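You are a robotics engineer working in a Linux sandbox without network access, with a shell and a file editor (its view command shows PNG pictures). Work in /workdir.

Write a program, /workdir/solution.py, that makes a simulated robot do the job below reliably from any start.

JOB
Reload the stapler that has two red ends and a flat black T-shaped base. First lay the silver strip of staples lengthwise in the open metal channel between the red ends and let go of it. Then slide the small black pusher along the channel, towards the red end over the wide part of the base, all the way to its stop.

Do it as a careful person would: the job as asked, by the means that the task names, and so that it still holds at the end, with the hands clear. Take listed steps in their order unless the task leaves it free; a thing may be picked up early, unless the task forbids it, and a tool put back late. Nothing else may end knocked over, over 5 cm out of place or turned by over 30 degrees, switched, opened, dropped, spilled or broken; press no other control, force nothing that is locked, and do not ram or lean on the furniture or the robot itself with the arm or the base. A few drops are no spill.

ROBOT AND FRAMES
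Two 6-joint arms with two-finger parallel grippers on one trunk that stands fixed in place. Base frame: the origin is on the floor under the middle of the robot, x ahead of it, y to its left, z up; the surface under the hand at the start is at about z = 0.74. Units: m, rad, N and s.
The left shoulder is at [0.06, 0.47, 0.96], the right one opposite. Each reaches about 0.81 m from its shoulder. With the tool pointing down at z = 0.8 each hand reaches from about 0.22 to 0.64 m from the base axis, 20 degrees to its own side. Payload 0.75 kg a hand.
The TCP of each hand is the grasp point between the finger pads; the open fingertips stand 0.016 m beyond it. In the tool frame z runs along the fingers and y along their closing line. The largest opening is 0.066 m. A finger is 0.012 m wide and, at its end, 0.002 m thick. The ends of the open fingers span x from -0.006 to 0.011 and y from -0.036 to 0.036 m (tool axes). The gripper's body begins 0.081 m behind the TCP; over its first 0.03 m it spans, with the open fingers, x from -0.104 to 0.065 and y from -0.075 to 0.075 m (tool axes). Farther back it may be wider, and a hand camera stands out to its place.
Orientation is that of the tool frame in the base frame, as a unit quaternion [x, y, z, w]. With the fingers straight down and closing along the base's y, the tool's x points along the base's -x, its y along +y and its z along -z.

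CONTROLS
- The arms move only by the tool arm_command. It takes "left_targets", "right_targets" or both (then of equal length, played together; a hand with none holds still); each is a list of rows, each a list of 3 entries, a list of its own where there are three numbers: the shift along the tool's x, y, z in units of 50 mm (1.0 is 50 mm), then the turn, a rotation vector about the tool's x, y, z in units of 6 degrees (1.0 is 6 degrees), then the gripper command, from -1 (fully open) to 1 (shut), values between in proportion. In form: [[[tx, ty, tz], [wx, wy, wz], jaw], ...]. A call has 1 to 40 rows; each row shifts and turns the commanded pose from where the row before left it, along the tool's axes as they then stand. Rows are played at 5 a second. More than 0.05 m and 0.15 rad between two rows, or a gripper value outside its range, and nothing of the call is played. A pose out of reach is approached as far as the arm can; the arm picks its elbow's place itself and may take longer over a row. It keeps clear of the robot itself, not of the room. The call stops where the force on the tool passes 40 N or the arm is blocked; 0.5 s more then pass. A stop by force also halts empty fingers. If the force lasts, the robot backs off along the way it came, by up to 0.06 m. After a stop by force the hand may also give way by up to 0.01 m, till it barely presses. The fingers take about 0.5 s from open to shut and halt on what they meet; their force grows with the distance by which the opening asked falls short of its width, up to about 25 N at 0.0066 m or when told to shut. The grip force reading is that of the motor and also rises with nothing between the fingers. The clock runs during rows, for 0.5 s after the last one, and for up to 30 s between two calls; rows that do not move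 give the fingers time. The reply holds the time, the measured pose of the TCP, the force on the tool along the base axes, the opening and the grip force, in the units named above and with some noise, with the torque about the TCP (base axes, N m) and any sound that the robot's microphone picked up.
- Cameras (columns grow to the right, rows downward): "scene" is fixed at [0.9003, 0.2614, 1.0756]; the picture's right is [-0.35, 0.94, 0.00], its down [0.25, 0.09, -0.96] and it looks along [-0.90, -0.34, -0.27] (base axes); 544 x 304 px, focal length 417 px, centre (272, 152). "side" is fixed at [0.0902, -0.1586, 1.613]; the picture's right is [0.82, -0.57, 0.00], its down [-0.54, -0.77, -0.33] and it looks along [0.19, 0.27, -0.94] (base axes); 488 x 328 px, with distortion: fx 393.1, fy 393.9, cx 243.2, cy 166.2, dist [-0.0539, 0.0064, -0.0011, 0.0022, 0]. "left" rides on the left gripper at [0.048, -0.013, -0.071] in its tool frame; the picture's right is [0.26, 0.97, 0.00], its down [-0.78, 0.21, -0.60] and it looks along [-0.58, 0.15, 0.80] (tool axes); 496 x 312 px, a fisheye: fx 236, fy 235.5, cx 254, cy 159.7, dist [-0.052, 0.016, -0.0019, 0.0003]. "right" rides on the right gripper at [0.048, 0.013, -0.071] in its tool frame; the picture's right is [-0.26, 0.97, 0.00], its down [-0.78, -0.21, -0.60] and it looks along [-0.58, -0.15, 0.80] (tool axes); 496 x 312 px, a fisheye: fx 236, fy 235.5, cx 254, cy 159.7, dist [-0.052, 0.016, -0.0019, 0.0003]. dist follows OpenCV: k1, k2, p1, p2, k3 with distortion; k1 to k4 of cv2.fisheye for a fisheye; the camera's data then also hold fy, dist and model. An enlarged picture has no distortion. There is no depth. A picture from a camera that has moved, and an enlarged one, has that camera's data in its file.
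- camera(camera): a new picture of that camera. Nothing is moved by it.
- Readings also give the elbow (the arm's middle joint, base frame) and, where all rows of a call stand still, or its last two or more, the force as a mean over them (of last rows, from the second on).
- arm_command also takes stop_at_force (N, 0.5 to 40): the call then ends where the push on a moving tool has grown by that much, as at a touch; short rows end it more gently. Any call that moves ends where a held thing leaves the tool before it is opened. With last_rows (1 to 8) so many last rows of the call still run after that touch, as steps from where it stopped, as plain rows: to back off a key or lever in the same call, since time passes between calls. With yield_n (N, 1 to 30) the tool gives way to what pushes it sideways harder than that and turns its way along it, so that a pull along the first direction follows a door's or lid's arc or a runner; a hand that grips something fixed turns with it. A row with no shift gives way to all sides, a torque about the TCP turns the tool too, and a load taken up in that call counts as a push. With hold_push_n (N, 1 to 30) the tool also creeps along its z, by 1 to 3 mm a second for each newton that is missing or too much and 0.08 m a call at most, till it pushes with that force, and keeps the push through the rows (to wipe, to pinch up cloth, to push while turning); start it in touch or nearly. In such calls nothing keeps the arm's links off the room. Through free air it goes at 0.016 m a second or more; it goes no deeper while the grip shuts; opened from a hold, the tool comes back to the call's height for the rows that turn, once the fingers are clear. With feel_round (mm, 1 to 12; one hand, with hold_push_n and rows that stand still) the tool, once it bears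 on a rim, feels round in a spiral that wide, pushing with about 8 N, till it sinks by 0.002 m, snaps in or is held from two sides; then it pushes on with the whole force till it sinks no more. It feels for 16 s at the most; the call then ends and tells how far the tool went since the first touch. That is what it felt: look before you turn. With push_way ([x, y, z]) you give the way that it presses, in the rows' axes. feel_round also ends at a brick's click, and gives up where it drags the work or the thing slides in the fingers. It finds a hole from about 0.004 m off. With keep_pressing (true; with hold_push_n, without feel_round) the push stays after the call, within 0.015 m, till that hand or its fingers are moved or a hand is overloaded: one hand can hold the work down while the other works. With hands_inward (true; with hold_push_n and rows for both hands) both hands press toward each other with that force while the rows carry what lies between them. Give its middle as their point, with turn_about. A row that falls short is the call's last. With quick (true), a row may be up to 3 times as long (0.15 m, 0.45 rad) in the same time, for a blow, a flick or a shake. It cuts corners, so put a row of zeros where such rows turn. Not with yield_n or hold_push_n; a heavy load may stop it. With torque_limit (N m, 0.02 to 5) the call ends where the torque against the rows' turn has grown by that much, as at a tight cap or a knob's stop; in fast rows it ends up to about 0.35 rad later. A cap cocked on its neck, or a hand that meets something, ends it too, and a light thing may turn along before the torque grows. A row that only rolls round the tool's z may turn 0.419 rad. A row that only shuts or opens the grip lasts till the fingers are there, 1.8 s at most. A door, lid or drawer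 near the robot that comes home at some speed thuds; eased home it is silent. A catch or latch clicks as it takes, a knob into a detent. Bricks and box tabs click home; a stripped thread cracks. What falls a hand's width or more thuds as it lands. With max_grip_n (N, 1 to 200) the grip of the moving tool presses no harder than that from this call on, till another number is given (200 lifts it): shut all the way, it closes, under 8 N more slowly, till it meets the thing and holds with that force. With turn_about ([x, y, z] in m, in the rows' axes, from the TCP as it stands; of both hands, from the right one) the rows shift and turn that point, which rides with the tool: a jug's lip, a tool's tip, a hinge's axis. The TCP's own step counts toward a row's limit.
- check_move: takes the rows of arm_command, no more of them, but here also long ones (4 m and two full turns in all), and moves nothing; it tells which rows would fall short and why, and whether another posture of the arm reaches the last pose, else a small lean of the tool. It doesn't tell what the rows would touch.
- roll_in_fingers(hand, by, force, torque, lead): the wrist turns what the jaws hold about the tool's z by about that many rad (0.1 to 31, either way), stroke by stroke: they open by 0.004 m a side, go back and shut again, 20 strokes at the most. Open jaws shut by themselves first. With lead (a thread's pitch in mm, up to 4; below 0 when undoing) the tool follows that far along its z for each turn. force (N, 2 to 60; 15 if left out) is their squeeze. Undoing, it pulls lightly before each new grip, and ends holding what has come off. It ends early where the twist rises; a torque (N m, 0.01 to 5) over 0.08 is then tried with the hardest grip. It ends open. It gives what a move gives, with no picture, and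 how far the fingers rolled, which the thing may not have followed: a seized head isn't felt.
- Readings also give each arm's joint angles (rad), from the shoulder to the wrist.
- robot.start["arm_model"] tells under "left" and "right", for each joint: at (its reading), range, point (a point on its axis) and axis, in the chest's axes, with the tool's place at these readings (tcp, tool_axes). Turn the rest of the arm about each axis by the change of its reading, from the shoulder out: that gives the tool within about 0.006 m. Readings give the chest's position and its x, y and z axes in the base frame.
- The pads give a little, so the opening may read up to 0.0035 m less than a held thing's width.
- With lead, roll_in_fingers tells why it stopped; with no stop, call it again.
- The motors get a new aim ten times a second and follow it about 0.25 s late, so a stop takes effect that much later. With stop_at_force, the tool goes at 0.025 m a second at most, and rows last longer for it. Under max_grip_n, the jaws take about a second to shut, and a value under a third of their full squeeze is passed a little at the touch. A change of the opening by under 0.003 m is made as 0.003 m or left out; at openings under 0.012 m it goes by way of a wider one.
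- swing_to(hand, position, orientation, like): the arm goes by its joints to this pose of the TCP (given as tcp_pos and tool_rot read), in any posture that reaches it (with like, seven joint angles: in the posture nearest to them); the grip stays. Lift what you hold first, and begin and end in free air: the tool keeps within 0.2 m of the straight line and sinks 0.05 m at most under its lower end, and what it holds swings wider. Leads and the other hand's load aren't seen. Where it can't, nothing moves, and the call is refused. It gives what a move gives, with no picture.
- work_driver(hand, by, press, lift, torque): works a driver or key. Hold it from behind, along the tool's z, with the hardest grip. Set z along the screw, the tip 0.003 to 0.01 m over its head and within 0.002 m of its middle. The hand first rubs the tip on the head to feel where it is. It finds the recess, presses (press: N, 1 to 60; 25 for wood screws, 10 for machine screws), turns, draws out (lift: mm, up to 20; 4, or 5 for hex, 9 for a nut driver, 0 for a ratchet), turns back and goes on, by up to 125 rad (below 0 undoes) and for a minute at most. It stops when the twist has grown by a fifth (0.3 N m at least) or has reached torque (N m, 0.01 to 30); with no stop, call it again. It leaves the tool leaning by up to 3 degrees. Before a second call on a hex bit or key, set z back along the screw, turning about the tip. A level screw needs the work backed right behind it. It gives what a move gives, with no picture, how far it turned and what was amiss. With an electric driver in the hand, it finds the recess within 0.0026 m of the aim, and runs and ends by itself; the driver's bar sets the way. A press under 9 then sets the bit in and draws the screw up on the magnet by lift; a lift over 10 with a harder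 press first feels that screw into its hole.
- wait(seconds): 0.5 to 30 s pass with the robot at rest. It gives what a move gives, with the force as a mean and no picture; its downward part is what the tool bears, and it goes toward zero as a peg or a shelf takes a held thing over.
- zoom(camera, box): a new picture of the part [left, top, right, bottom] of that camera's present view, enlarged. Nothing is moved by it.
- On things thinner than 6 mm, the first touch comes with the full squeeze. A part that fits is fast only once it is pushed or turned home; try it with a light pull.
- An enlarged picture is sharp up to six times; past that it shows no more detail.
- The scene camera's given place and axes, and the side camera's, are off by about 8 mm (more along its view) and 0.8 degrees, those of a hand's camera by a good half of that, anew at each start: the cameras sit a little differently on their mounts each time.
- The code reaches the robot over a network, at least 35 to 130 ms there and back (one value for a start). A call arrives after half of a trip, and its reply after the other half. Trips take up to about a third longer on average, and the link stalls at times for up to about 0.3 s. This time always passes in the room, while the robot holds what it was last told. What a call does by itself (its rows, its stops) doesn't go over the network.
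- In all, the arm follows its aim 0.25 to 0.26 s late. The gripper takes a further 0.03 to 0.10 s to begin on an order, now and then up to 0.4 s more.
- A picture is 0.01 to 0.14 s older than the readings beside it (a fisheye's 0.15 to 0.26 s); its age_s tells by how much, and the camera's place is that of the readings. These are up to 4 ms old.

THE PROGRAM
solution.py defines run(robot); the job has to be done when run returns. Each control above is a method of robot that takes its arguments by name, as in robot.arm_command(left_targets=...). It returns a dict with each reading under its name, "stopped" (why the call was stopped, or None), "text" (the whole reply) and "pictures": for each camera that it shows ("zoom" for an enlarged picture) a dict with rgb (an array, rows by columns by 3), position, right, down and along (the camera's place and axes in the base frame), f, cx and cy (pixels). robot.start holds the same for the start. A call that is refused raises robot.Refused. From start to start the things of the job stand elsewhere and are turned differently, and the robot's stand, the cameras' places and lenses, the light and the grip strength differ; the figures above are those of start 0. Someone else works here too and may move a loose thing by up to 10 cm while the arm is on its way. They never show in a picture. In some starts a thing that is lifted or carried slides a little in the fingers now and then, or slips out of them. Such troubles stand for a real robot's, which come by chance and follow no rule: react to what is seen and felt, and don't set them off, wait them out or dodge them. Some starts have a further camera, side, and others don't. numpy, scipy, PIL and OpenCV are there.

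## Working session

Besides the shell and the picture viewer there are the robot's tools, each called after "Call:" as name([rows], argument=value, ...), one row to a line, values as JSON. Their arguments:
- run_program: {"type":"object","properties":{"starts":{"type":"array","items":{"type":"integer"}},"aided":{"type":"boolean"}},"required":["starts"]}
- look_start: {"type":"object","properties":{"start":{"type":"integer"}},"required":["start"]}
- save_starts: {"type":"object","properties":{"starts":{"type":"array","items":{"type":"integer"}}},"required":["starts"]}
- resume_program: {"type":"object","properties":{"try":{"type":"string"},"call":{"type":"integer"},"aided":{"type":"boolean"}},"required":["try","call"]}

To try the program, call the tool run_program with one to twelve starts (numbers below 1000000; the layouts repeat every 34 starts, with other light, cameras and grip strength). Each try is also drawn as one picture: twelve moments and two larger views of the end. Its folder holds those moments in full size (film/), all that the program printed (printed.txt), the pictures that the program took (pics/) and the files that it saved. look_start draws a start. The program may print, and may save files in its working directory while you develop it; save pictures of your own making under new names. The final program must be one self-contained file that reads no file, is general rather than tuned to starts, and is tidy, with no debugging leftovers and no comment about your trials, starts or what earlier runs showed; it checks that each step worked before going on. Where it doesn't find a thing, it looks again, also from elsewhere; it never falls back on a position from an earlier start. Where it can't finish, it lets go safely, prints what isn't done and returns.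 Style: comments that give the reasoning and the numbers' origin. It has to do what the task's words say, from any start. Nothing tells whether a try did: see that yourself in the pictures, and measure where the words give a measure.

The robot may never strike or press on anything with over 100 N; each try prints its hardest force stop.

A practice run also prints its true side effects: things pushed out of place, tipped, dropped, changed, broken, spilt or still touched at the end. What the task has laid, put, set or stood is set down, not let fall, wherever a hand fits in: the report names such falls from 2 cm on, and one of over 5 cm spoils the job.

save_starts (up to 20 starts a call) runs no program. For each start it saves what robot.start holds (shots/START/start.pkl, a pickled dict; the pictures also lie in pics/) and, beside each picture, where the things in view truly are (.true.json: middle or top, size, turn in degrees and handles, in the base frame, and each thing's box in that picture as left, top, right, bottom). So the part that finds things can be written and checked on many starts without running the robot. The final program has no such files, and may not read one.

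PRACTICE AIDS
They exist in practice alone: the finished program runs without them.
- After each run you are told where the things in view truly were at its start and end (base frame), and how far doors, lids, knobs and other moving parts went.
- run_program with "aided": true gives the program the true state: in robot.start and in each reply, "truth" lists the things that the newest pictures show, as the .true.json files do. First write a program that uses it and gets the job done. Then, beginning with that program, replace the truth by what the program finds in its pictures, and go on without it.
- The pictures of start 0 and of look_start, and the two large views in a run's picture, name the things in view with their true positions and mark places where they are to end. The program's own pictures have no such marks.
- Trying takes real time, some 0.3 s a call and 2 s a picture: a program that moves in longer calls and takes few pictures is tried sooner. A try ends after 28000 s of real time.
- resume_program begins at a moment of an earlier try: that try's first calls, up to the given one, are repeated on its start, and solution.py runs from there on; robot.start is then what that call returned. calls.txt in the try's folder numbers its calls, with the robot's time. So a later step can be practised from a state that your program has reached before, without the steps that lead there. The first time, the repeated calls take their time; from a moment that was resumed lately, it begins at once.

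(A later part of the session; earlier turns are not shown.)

View /workdir/dev/m1.png

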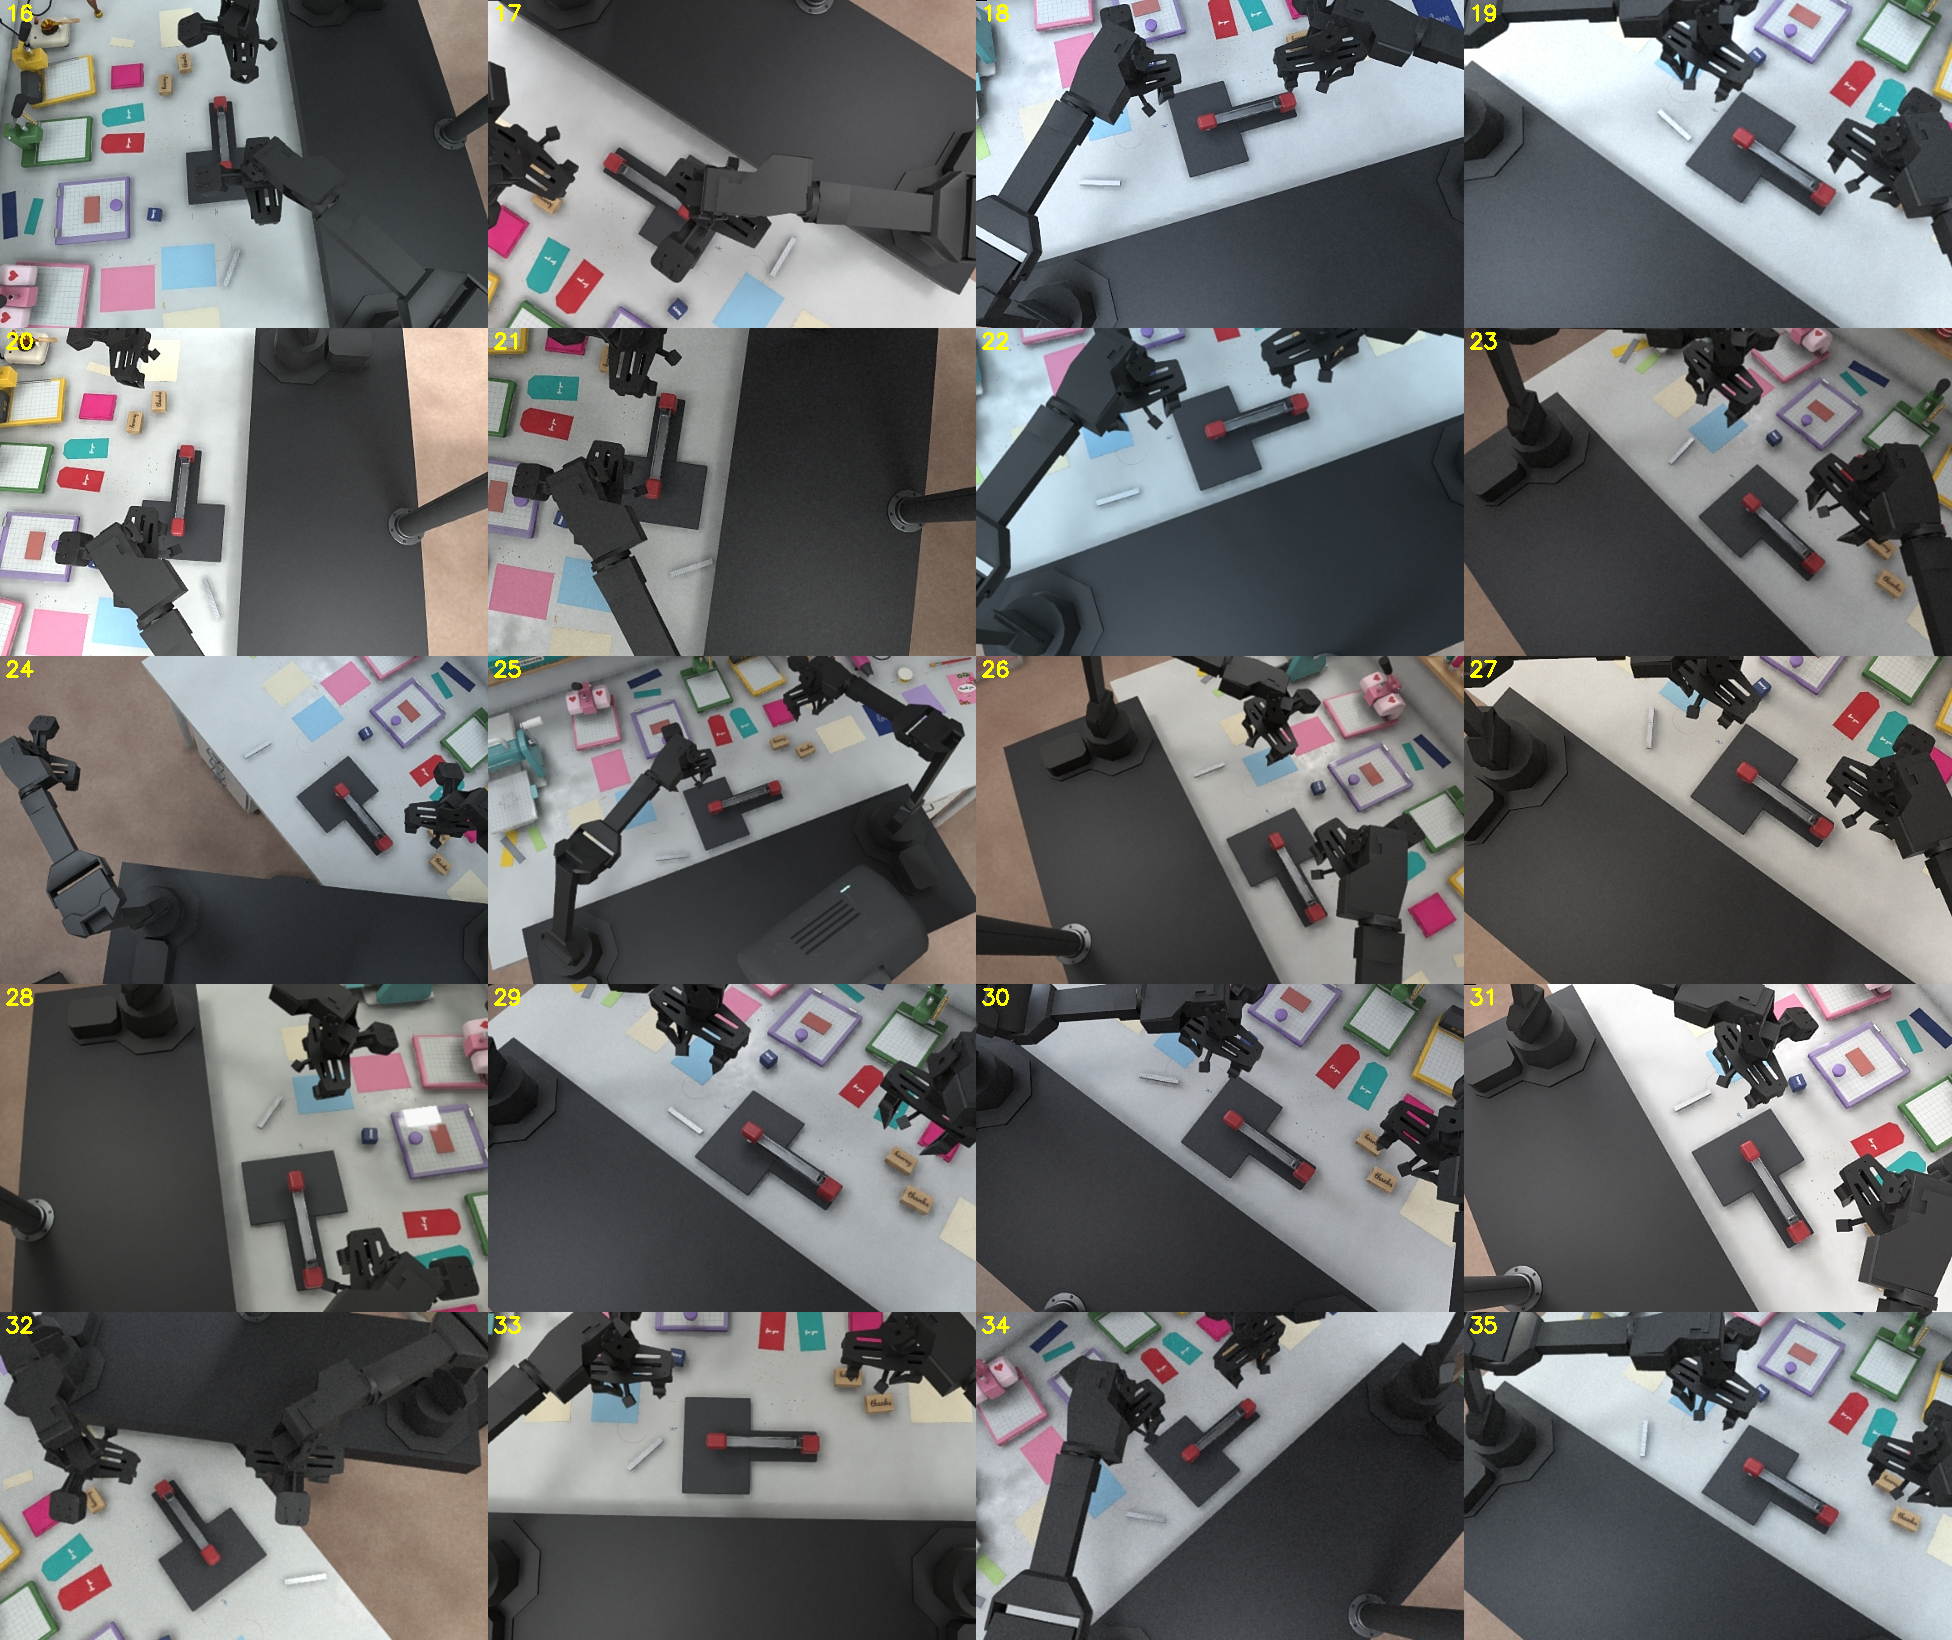

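View /workdir/dev/m2.png

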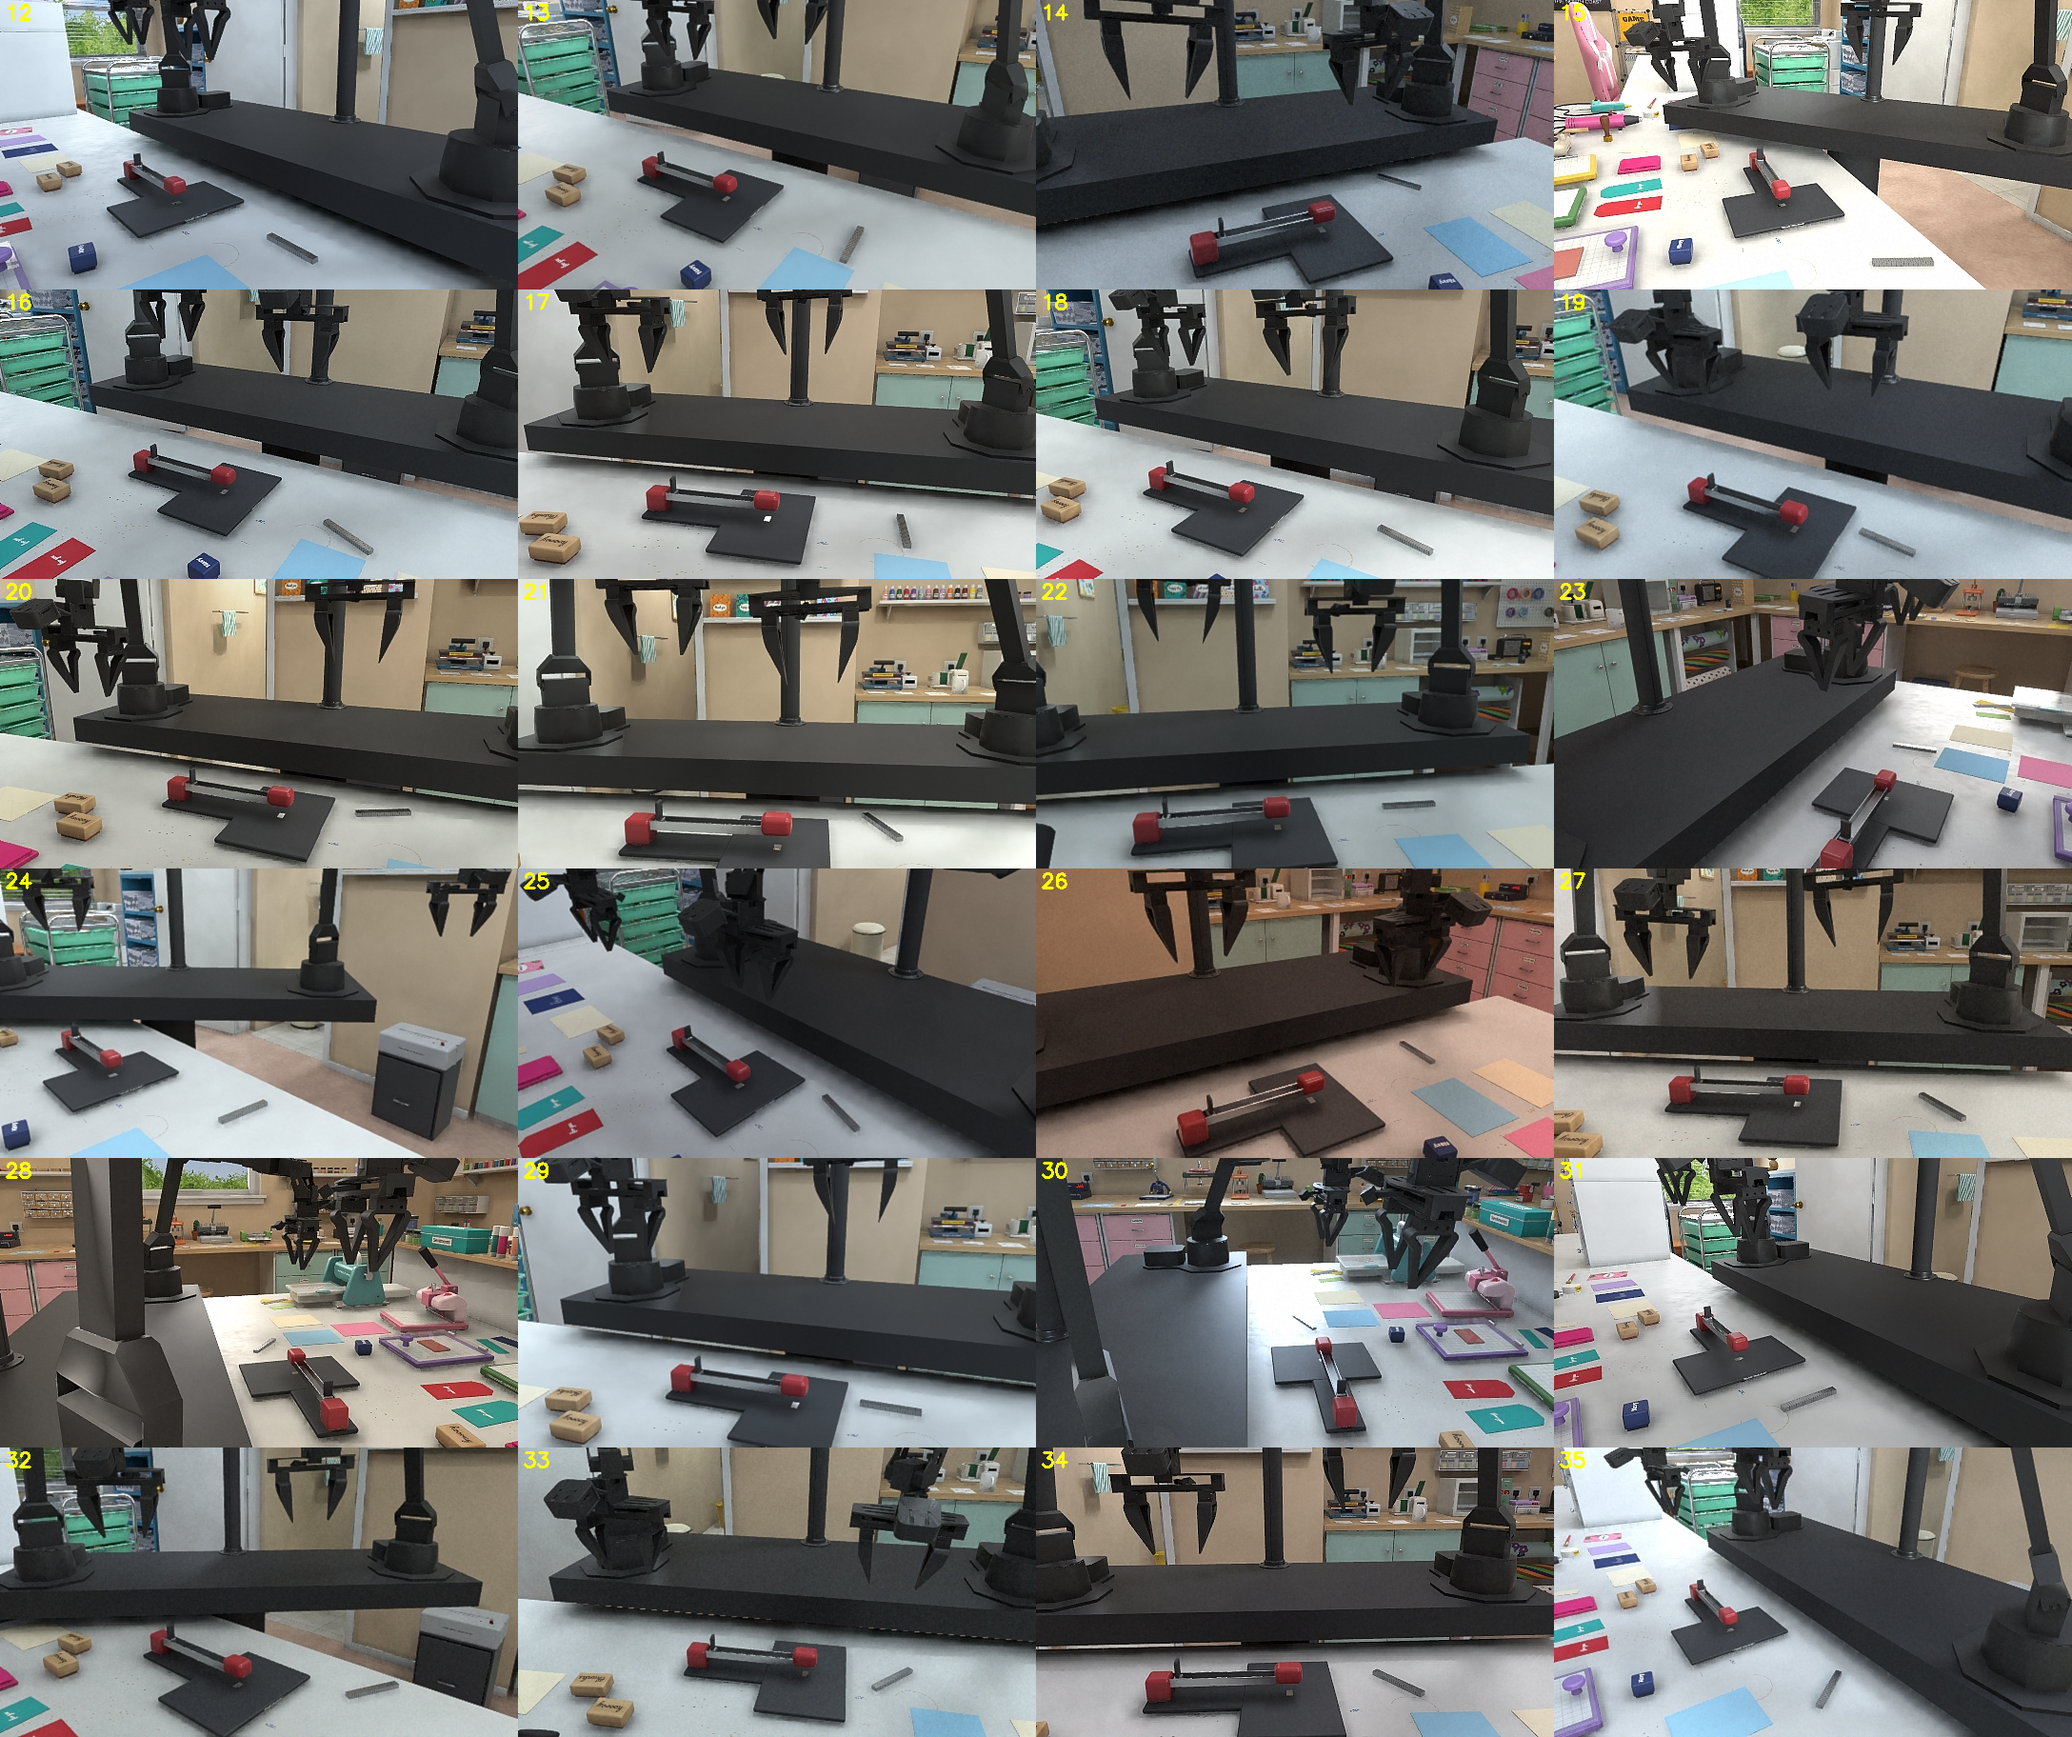

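View /workdir/dev/m3.png

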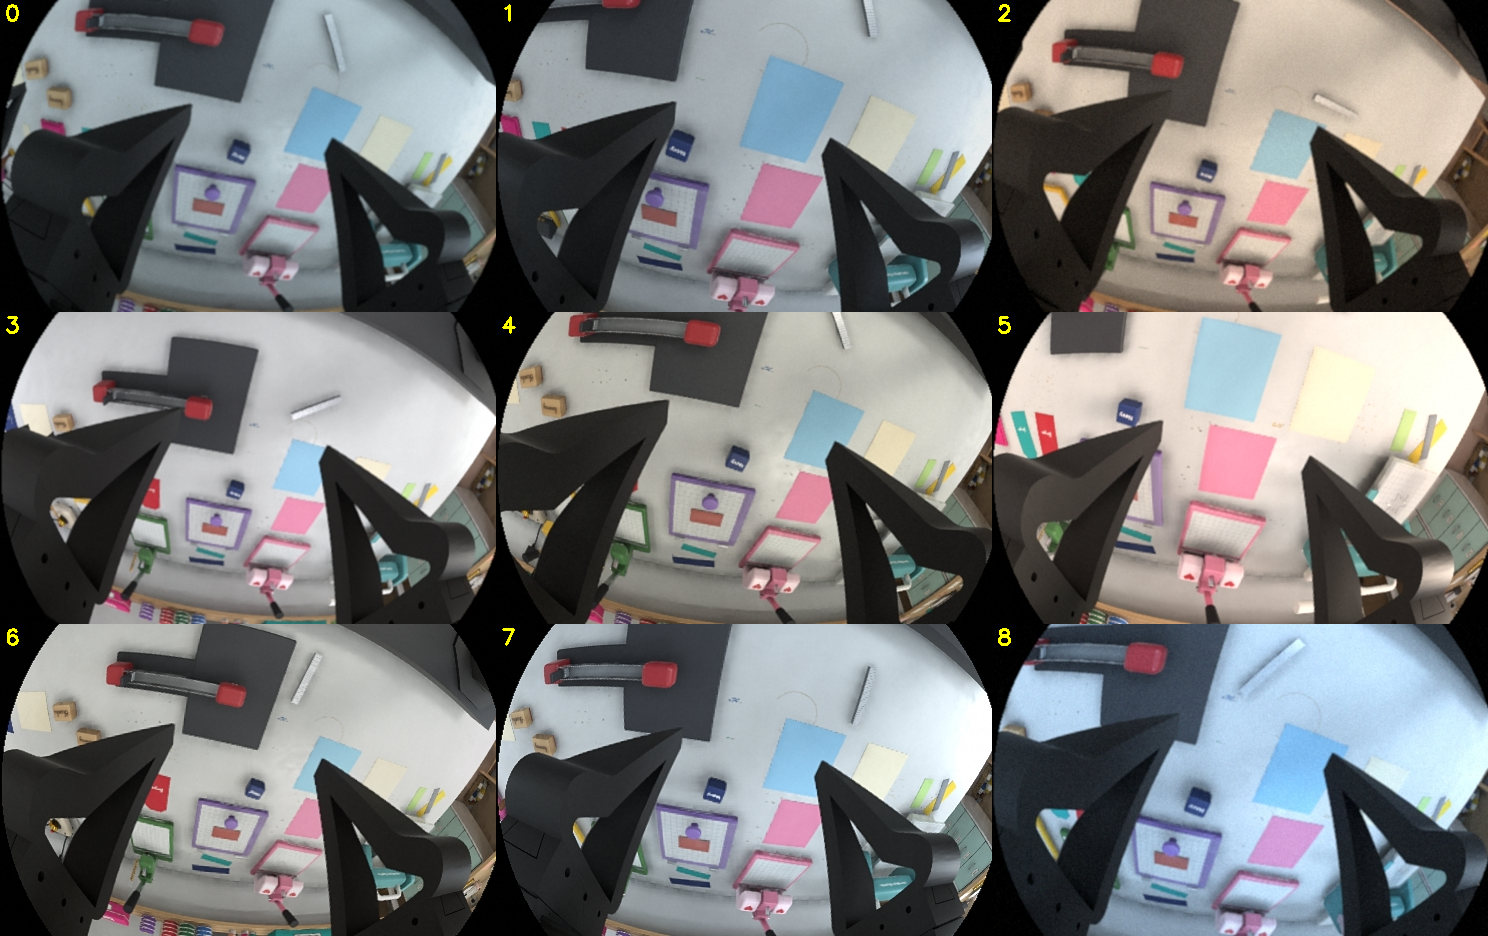

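```bash
cd /workdir; cat > dev/lib0.py <<'E'
import numpy as np, cv2, pickle, time
from scipy.spatial.transform import Rotation as Rot
LOG=[]
def save():
    pickle.dump(LOG,open('log.pkl','wb'))
def pose(r,h):
    return np.array(r[h+'_tcp_pos']),Rot.from_quat(r[h+'_tool_rot']).as_matrix()
def down(yaw,pitch=0):
    # tool x points along heading yaw
    R=np.array([[np.cos(yaw),np.sin(yaw),0],[np.sin(yaw),-np.cos(yaw),0],[0,0,-1.]])
    return R@Rot.from_rotvec([0,pitch,0]).as_matrix()
def rows_to(p0,R0,p1,R1,jaw,step=0.03,ang=0.12,n=None):
    rv=Rot.from_matrix(R0.T@R1).as_rotvec()
    n=n or max(1,int(np.ceil(max(np.linalg.norm(p1-p0)/step,np.linalg.norm(rv)/ang))))
    rows=[];R=R0
    for i in range(n):
        rows.append([list(map(float,R.T@(p1-p0)/n/0.05)),list(map(float,np.degrees(rv/n)/6)),float(jaw)])
        R=R@Rot.from_rotvec(rv/n).as_matrix()
    return rows
E
cat dev/lib0.py > solution.py; cat >> solution.py <<'E'
def run(robot):
    r=robot.start
    def rec(tag,r):
        LOG.append((tag,r)); print('==',tag,list(r.keys()),list(r.get('pictures',{}))); print(r['text']); return r
    rec('zs',robot.zoom(camera='scene',box=[130,185,290,265]))
    rec('zs2',robot.zoom(camera='scene',box=[130,190,220,240]))
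    rec('zside',robot.zoom(camera='side',box=[260,140,400,260]))
    rec('zstrip',robot.zoom(camera='scene',box=[345,237,435,287]))
    p,R=pose(r,'right')
    r=rec('mr',robot.arm_command(right_targets=rows_to(p,R,np.array([.35,-.42,1.02]),R,-1)))
    for tgt,yaw in [([.34,-.08,.92],90),([.34,-.08,.86],90),([.34,-.08,.83],90)]:
        p,R=pose(r,'left')
        rows=rows_to(p,R,np.array(tgt),down(np.radians(yaw)),-1)
        print(robot.check_move(left_targets=rows))
        r=rec('ml',robot.arm_command(left_targets=rows))
        r=rec('still',robot.arm_command(left_targets=[[[0,0,0],[0,0,0],-1]]*2))
        rec('cam',robot.camera(camera='left'))
        rec('zoom',robot.zoom(camera='left',box=[130,60,380,240]))
    rec('zs',robot.zoom(camera='scene',box=[130,145,330,265]))
    rec('wait',robot.wait(seconds=0.5))
    save()
E
```

```text
(no output)
```

Call:
run_program(starts=[0], aided=true)

```text
start 0: the program ran to its end; ended at 11 s after 22 calls; force stops 0; side effects: none; picture: runs/003_start0/film.png
truly, at the start (base frame, m): staple strip middle [0.303, 0.213, 0.744], turned -53.0 degrees; booklet stapler staple channel top [0.34, -0.08, 0.776], turned 180.0 degrees; booklet stapler staple pusher middle [0.34, -0.15, 0.793], slid to 0.0 (shut 0.0, open 0.046); booklet stapler arm middle [0.34, -0.01, 0.785], turned to -0.0 degrees (shut 0.0, open 5.0); booklet stapler middle [0.34, -0.05, 0.765], turned 180.0 degrees; rubber stamp middle [0.5, -0.27, 0.753], turned -90.0 degrees; rubber stamp middle [0.44, -0.34, 0.753], turned -84.0 degrees; ink cube middle [0.54, 0.12, 0.755], turned -100.0 degrees; gift tag middle [0.633, -0.19, 0.741], turned -85.0 degrees; gift tag middle [0.633, -0.1, 0.741], turned -94.0 degrees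; card blank middle [0.46, 0.26, 0.741], turned -91.0 degrees; open ink pad middle [0.62, -0.32, 0.747], turned -90.0 degrees; envelope middle [0.46, -0.49, 0.741], turned -88.0 degrees; stamp platform lid middle [0.702, 0.09, 0.762], turned to -0.8 degrees (shut 0.0, open 168.0); card scrap middle [0.64, -0.45, 0.741], turned -105.0 degrees; eyelet press lever middle [0.821, -0.12, 0.941], turned to -0.0 degrees (shut 0.0, open 46.0)
truly, at the end (base frame, m): staple strip middle [0.303, 0.213, 0.744], turned -53.0 degrees; booklet stapler staple channel top [0.34, -0.08, 0.776], turned 180.0 degrees; booklet stapler staple pusher middle [0.34, -0.15, 0.793], slid to 0.0 (shut 0.0, open 0.046); booklet stapler arm middle [0.34, -0.01, 0.785], turned to -0.0 degrees (shut 0.0, open 5.0); booklet stapler middle [0.34, -0.05, 0.765], turned 180.0 degrees; rubber stamp middle [0.44, -0.34, 0.753], turned -84.0 degrees; ink cube middle [0.54, 0.12, 0.755], turned -100.0 degrees; envelope middle [0.46, -0.49, 0.741], turned -88.0 degrees; rubber stamp middle [0.5, -0.27, 0.753], turned -90.0 degrees; gift tag middle [0.633, -0.1, 0.741], turned -94.0 degrees; card blank middle [0.46, 0.26, 0.741], turned -91.0 degrees; gift tag middle [0.633, -0.19, 0.741], turned -85.0 degrees; powdered card middle [0.47, -0.67, 0.741], turned -92.0 degrees; open ink pad middle [0.62, -0.32, 0.747], turned -90.0 degrees; card scrap middle [0.64, -0.45, 0.741], turned -105.0 degrees; stamp platform lid middle [0.702, 0.09, 0.762], turned to -0.8 degrees (shut 0.0, open 168.0)
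truly, parts that move: booklet stapler staple pusher slides from 0 (shut) to 46 (open) mm: 0 at the start, 0 to 0 on the way, 0 at the end; booklet stapler arm turns from 0 (shut) to 5 (open) degrees: -0 at the start, -0 to -0 on the way, -0 at the end; stamp platform lid turns from 0 (shut) to 168 (open) degrees: -0.8 at the start, -0.8 to -0.8 on the way, -0.8 at the end; eyelet press lever turns from 0 (shut) to 46 (open) degrees: -0 at the start, -0 to -0 on the way, -0 at the end
st position', 'chest axes', 'truth', 'pictures'] []
t: 10.2
left_tcp_pos: [0.3405, -0.0458, 0.9129]
left_tool_rot: [0.595, 0.804, 0.001, 0.003]
left_contact_force: [-0.3, 1.4, 5.0]
left_mean force: [-0.01, 1.13, 4.49]
left_torque: [0.44, 0.12, 0.05]
left_grip_width: 0.0659
left_grip_force: 0.0
left_joint angles: [1.075, 1.11, 0.0, 0.218, -0.005, 1.81, -0.201]
left_elbow: [0.2011, 0.21, 1.04]
right_tcp_pos: [0.3521, -0.4184, 1.0173]
right_tool_rot: [0.0, 1.0, 0.0, -0.01]
right_contact_force: [13.2, 3.4, 2.5]
right_mean force: [13.67, 3.32, 2.31]
right_torque: [0.01, -0.36, -0.04]
right_grip_width: 0.0659
right_grip_force: 0.0
right_joint angles: [0.173, -0.182, 0.0, 1.916, 0.002, 1.426, 0.173]
right_elbow: [0.0639, -0.4689, 1.2663]
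left joints allow a turn about the tool's z of: [2.793, -3.142]
chest position: [0.0002, 0.0001, 0.9599]
chest axes: [[1.0, 0.0, 0.0], [0.0, 1.0, 0.0], [0.0, 0.0, 1.0]]
== cam ['stopped', 'text', 'taken', 'truth', 'pictures'] ['left']
taken
== zoom ['stopped', 'text', '1.62 times; it has an f, cx and cy of its own', 'truth', 'pictures'] ['zoom']
1.62 times; it has an f, cx and cy of its own
== zs ['stopped', 'text', '2.53 times; it has an f, cx and cy of its own', 'truth', 'pictures'] ['zoom']
2.53 times; it has an f, cx and cy of its own
== wait ['stopped', 'text', 't', 'left_tcp_pos', 'left_tool_rot', 'left_contact_force', 'left_mean force', 'left_torque', 'left_grip_width', 'left_grip_force', 'left_joint angles', 'left_elbow', 'right_tcp_pos', 'right_tool_rot', 'right_contact_force', 'right_mean force', 'right_torque', 'right_grip_width', 'right_grip_force', 'right_joint angles', 'right_elbow', 'chest position', 'chest axes', 'truth', 'pictures'] []
t: 11.4
left_tcp_pos: [0.3405, -0.0458, 0.9129]
left_tool_rot: [0.595, 0.804, 0.001, 0.003]
left_contact_force: [-0.4, 1.0, 4.6]
left_mean force: [0.07, 0.95, 4.63]
left_torque: [0.4, 0.06, 0.08]
left_grip_width: 0.0659
left_grip_force: 0.1
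left_joint angles: [1.075, 1.11, 0.0, 0.218, -0.005, 1.81, -0.201]
left_elbow: [0.2011, 0.21, 1.04]
right_tcp_pos: [0.3521, -0.4184, 1.0173]
right_tool_rot: [0.0, 1.0, 0.0, -0.01]
right_contact_force: [13.2, 2.8, 2.7]
right_mean force: [14.05, 3.41, 2.62]
right_torque: [0.03, -0.37, -0.03]
right_grip_width: 0.0659
right_grip_force: 0.1
right_joint angles: [0.173, -0.182, 0.0, 1.916, 0.002, 1.426, 0.173]
right_elbow: [0.0639, -0.4689, 1.2663]
chest position: [0.0002, 0.0001, 0.9599]
chest axes: [[1.0, 0.0, 0.0], [0.0, 1.0, 0.0], [0.0, 0.0, 1.0]]
```

```bash
cd /workdir; ls runs/003_start0 runs/003_start0/*/; cat runs/003_start0/calls.txt | cut -c1-150; grep -v "^right_\|^chest\|_elbow\|_torque\|grip_" runs/003_start0/printed.txt | cut -c1-900 | head -70
```

```text
runs/003_start0:
calls.txt
film
film.png
log.pkl
pics
printed.txt
solution.py

runs/003_start0/film/:
00_0s.png
01_0s.png
02_5s.png
03_5s.png
04_5s.png
05_5s.png
06_10s.png
07_10s.png
08_10s.png
09_10s.png
10_11s.png
11_11s.png

runs/003_start0/pics/:
000_left.json
000_left.png
000_right.json
000_right.png
000_scene.json
000_scene.png
000_side.json
000_side.png
001_zoom.json
001_zoom.png
002_zoom.json
002_zoom.png
003_zoom.json
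003_zoom.png
004_zoom.json
004_zoom.png
010_left.json
010_left.png
011_zoom.json
011_zoom.png
015_left.json
015_left.png
016_zoom.json
016_zoom.png
021_left.json
021_left.png
022_zoom.json
022_zoom.png
023_zoom.json
023_zoom.png
1 0.1 s zoom
2 0.1 s zoom
3 0.1 s zoom
4 0.2 s zoom
5 2.6 s arm_command
6 2.6 s check_move
7 5.2 s arm_command
8 6.1 s arm_command
9 6.2 s camera
10 6.2 s zoom
11 6.2 s check_move
12 7.2 s arm_command
13 8.2 s arm_command
14 8.2 s camera
15 8.2 s zoom
16 8.3 s check_move
17 9.2 s arm_command
18 10.2 s arm_command
19 10.2 s camera
20 10.3 s zoom
21 10.3 s zoom
22 11.4 s wait
== zs ['stopped', 'text', '3.40 times; it has an f, cx and cy of its own', 'truth', 'pictures'] ['zoom']
3.40 times; it has an f, cx and cy of its own
== zs2 ['stopped', 'text', '6.04 times; it has an f, cx and cy of its own', 'truth', 'pictures'] ['zoom']
6.04 times; it has an f, cx and cy of its own
== zside ['stopped', 'text', '2.71 times; it has an f, cx and cy of its own', 'truth', 'pictures'] ['zoom']
2.71 times; it has an f, cx and cy of its own
== zstrip ['stopped', 'text', '6.04 times; it has an f, cx and cy of its own', 'truth', 'pictures'] ['zoom']
6.04 times; it has an f, cx and cy of its own
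t: 2.6
left_tcp_pos: [0.3445, 0.0833, 1.0285]
left_tool_rot: [0.0, 1.0, 0.005, -0.003]
left_contact_force: [3.8, -4.3, 3.2]
left_joint angles: [0.937, 0.447, 0.0, 1.045, 0.0, 1.663, 0.935]
right joints allow a turn about the tool's z of: [2.793, -3.142]
{'stopped': None, 'text': 'left hand would fall short: row 10, 11, 12, 13, 14 (row 10: the arm is stretched; short by 0.005 m and 0.035 rad; no clear posture reaches the last pose from here; it does with the tool turned by [-0.367, -0.367, 0.0] rad about the base axes)', 'left hand would fall short': 'row 10, 11, 12, 13, 14 (row 10: the arm is stretched; short by 0.005 m and 0.035 rad; no clear posture reaches the last pose from here; it does with the tool turned by [-0.367, -0.367, 0.0] rad about the base axes)', 'truth': [{'name': 'staple strip', 'centre': [0.303, 0.213, 0.744], 'size': [0.012, 0.1, 0.008], 'yaw': -53.0, 'tilt': 0, 'foot_top_z': [0.74, 0.748]}, {'name': 'booklet stapler staple channel', 'top': [0.34, -0.08, 0.776], 'size': [0.018, 0.12], 'yaw': 180.0}, {'name': 'booklet stapler staple pusher', 'centre': [0.34, -0.15, 0.793], 'handles': [[0.34, -0.15, 0.805]], 'moves': 
t: 5.2
left_tcp_pos: [0.3434, -0.0267, 0.9569]
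left_tool_rot: [0.513, 0.858, 0.002, 0.0]
left_contact_force: [-3.1, 6.9, 0.3]
left_joint angles: [1.054, 0.998, 0.0, 0.288, -0.003, 1.859, -0.028]
left hand out of reach, approached as far as the arm can: row 10 (row 10: the arm is stretched; short by 0.005 m and 0.035 rad)
left joints allow a turn about the tool's z of: [2.967, -2.967]
t: 6.1
left_tcp_pos: [0.3433, -0.0269, 0.9569]
left_tool_rot: [0.514, 0.858, 0.002, 0.0]
left_contact_force: [1.8, -1.6, 4.6]
left_mean force: [1.63, -1.38, 3.8]
left_joint angles: [1.054, 0.998, 0.0, 0.288, -0.003, 1.857, -0.028]
left joints allow a turn about the tool's z of: [2.967, -2.967]
== cam ['stopped', 'text', 'taken', 'truth', 'pictures'] ['left']
taken
== zoom ['stopped', 'text', '1.62 times; it has an f, cx and cy of its own', 'truth', 'pictures'] ['zoom']
1.62 times; it has an f, cx and cy of its own
{'stopped': None, 'text': 'left hand would fall short: row 2, 3, 4, 5 (row 2: the arm is stretched; short by 0.022 m and 0.105 rad; no clear posture reaches the last pose from here; it does with the tool turned by [-0.367, -0.367, 0.0] rad about the base axes)', 'left hand would fall short': 'row 2, 3, 4, 5 (row 2: the arm is stretched; short by 0.022 m and 0.105 rad; no clear posture reaches the last pose from here; it does with the tool turned by [-0.367, -0.367, 0.0] rad about the base axes)', 'truth': [{'name': 'staple strip', 'centre': [0.303, 0.213, 0.744], 'size': [0.012, 0.1, 0.008], 'yaw': -53.0, 'tilt': 0, 'foot_top_z': [0.74, 0.748]}, {'name': 'booklet stapler staple channel', 'top': [0.34, -0.08, 0.776], 'size': [0.018, 0.12], 'yaw': 180.0}, {'name': 'booklet stapler staple pusher', 'centre': [0.34, -0.15, 0.793], 'handles': [[0.34, -0.15, 0.805]], 'moves': 'slides', 'axis': 
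t: 7.2
left_tcp_pos: [0.3403, -0.0373, 0.9414]
left_tool_rot: [0.556, 0.831, 0.001, 0.005]
left_contact_force: [-1.1, 1.3, 5.0]
left_joint angles: [1.068, 1.056, 0.0, 0.225, -0.005, 1.852, -0.113]
left hand out of reach, approached as far as the arm can: row 2 (row 2: the arm is stretched; short by 0.022 m and 0.105 rad)
left joints allow a turn about the tool's z of: [2.793, -3.142]
t: 8.2
left_tcp_pos: [0.3403, -0.0373, 0.9414]
left_tool_rot: [0.556, 0.831, 0.001, 0.005]
left_contact_force: [-0.6, 2.0, 4.9]
left_mean force: [-0.5, 1.74, 4.56]
left_joint angles: [1.068, 1.056, 0.0, 0.225, -0.005, 1.852, -0.113]
left joints allow a turn about the tool's z of: [2.793, -3.142]
== cam ['stopped', 'text', 'taken', 'truth', 'pictures'] ['left']
taken
== zoom ['stopped', 'text', '1.62 times; it has an f, cx and cy of its own', 'truth', 'pictures'] ['zoom']
1.62 times; it has an f, cx and cy of its own
{'stopped': None, 'text': 'left hand would fall short: row 2, 3, 4 (row 2: the arm is stretched; short by 0.02 m and 0.07 rad; no clear posture reaches the last pose from here; it does with the tool turned by [-0.367, -0.367, 0.0] rad about the base axes)', 'left hand would fall short': 'row 2, 3, 4 (row 2: the arm is stretched; short by 0.02 m and 0.07 rad; no clear posture reaches the last pose from here; it does with the tool turned by [-0.367, -0.367, 0.0] rad about the base axes)', 'truth': [{'name': 'staple strip', 'centre': [0.303, 0.213, 0.744], 'size': [0.012, 0.1, 0.008], 'yaw': -53.0, 'tilt': 0, 'foot_top_z': [0.74, 0.748]}, {'name': 'booklet stapler staple channel', 'top': [0.34, -0.08, 0.776], 'size': [0.018, 0.12], 'yaw': 180.0}, {'name': 'booklet stapler staple pusher', 'centre': [0.34, -0.15, 0.793], 'handles': [[0.34, -0.15, 0.805]], 'moves': 'slides', 'axis': [0.0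, 1.0,
t: 9.2
left_tcp_pos: [0.3405, -0.0458, 0.9129]
left_tool_rot: [0.595, 0.804, 0.001, 0.003]
left_contact_force: [0.2, 0.4, 4.6]
left_joint angles: [1.075, 1.11, 0.0, 0.218, -0.005, 1.81, -0.201]
left hand out of reach, approached as far as the arm can: row 2 (row 2: the arm is stretched; short by 0.03 m and 0.105 rad)
left joints allow a turn about the tool's z of: [2.793, -3.142]
t: 10.2
left_tcp_pos: [0.3405, -0.0458, 0.9129]
left_tool_rot: [0.595, 0.804, 0.001, 0.003]
left_contact_force: [-0.3, 1.4, 5.0]
left_mean force: [-0.01, 1.13, 4.49]
left_joint angles: [1.075, 1.11, 0.0, 0.218, -0.005, 1.81, -0.201]
left joints allow a turn about the tool's z of: [2.793, -3.142]
== cam ['stopped', 'text', 'taken', 'truth', 'pictures'] ['left']
taken
== zoom ['stopped', 'text', '1.62 times; it has an f, cx and cy of its own', 'truth', 'pictures'] ['zoom']
```

```bash
cd /workdir; cat > dev/m.py <<'E'
import sys,cv2,numpy as np
# usage: m.py out ncols scale files...
out=sys.argv[1];nc=int(sys.argv[2]);sc=float(sys.argv[3]);ims=[cv2.imread(f) for f in sys.argv[4:]]
ims=[cv2.resize(i,None,fx=sc,fy=sc,interpolation=cv2.INTER_CUBIC if sc>1 else cv2.INTER_AREA) for i in ims]
H=max(i.shape[0] for i in ims);W=max(i.shape[1] for i in ims)
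ims=[cv2.copyMakeBorder(i,0,H-i.shape[0],0,W-i.shape[1],0) for i in ims]
for i,f in zip(ims,sys.argv[4:]): cv2.putText(i,f.split('/')[-1][:-4],(3,14),0,0.45,(0,255,255),1)
while len(ims)%nc: ims.append(ims[0]*0)
cv2.imwrite(out,np.vstack([np.hstack(ims[i:i+nc]) for i in range(0,len(ims),nc)]))
E
cd runs/003_start0/pics; cat 001_zoom.json 002_zoom.json 022_zoom.json 021_left.json; python3 /workdir/dev/m.py /workdir/dev/m1.png 2 1.5 001_zoom.png 002_zoom.png 003_zoom.png 004_zoom.png 021_left.png 022_zoom.png
```

```text
{"position": [0.9003, 0.2614, 1.0756], "right": [-0.354, 0.9352, 0.0], "down": [0.2508, 0.0949, -0.9634], "along": [-0.901, -0.3411, -0.2682], "f": 1419.0, "cx": 482.8, "cy": -96.2, "age_s": 0.045}{"position": [0.9003, 0.2614, 1.0756], "right": [-0.354, 0.9352, 0.0], "down": [0.2508, 0.0949, -0.9634], "along": [-0.901, -0.3411, -0.2682], "f": 2522.8, "cx": 858.3, "cy": -228.8, "age_s": 0.029}{"position": [0.3132, -0.0037, 0.9845], "right": [0.8492, 0.5281, 0.0029], "down": [0.421, -0.6802, 0.6001], "along": [0.3189, -0.5084, -0.7999], "f": 382.2, "cx": 245.3, "cy": 269.6, "age_s": 0.189}{"position": [0.3132, -0.0037, 0.9845], "right": [0.8492, 0.5281, 0.0029], "down": [0.421, -0.6802, 0.6001], "along": [0.3189, -0.5084, -0.7999], "f": 236.0, "cx": 254.0, "cy": 159.7, "fy": 235.5, "dist": [-0.052, 0.016, -0.0019, 0.0003], "model": "fisheye", "age_s": 0.182}
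```

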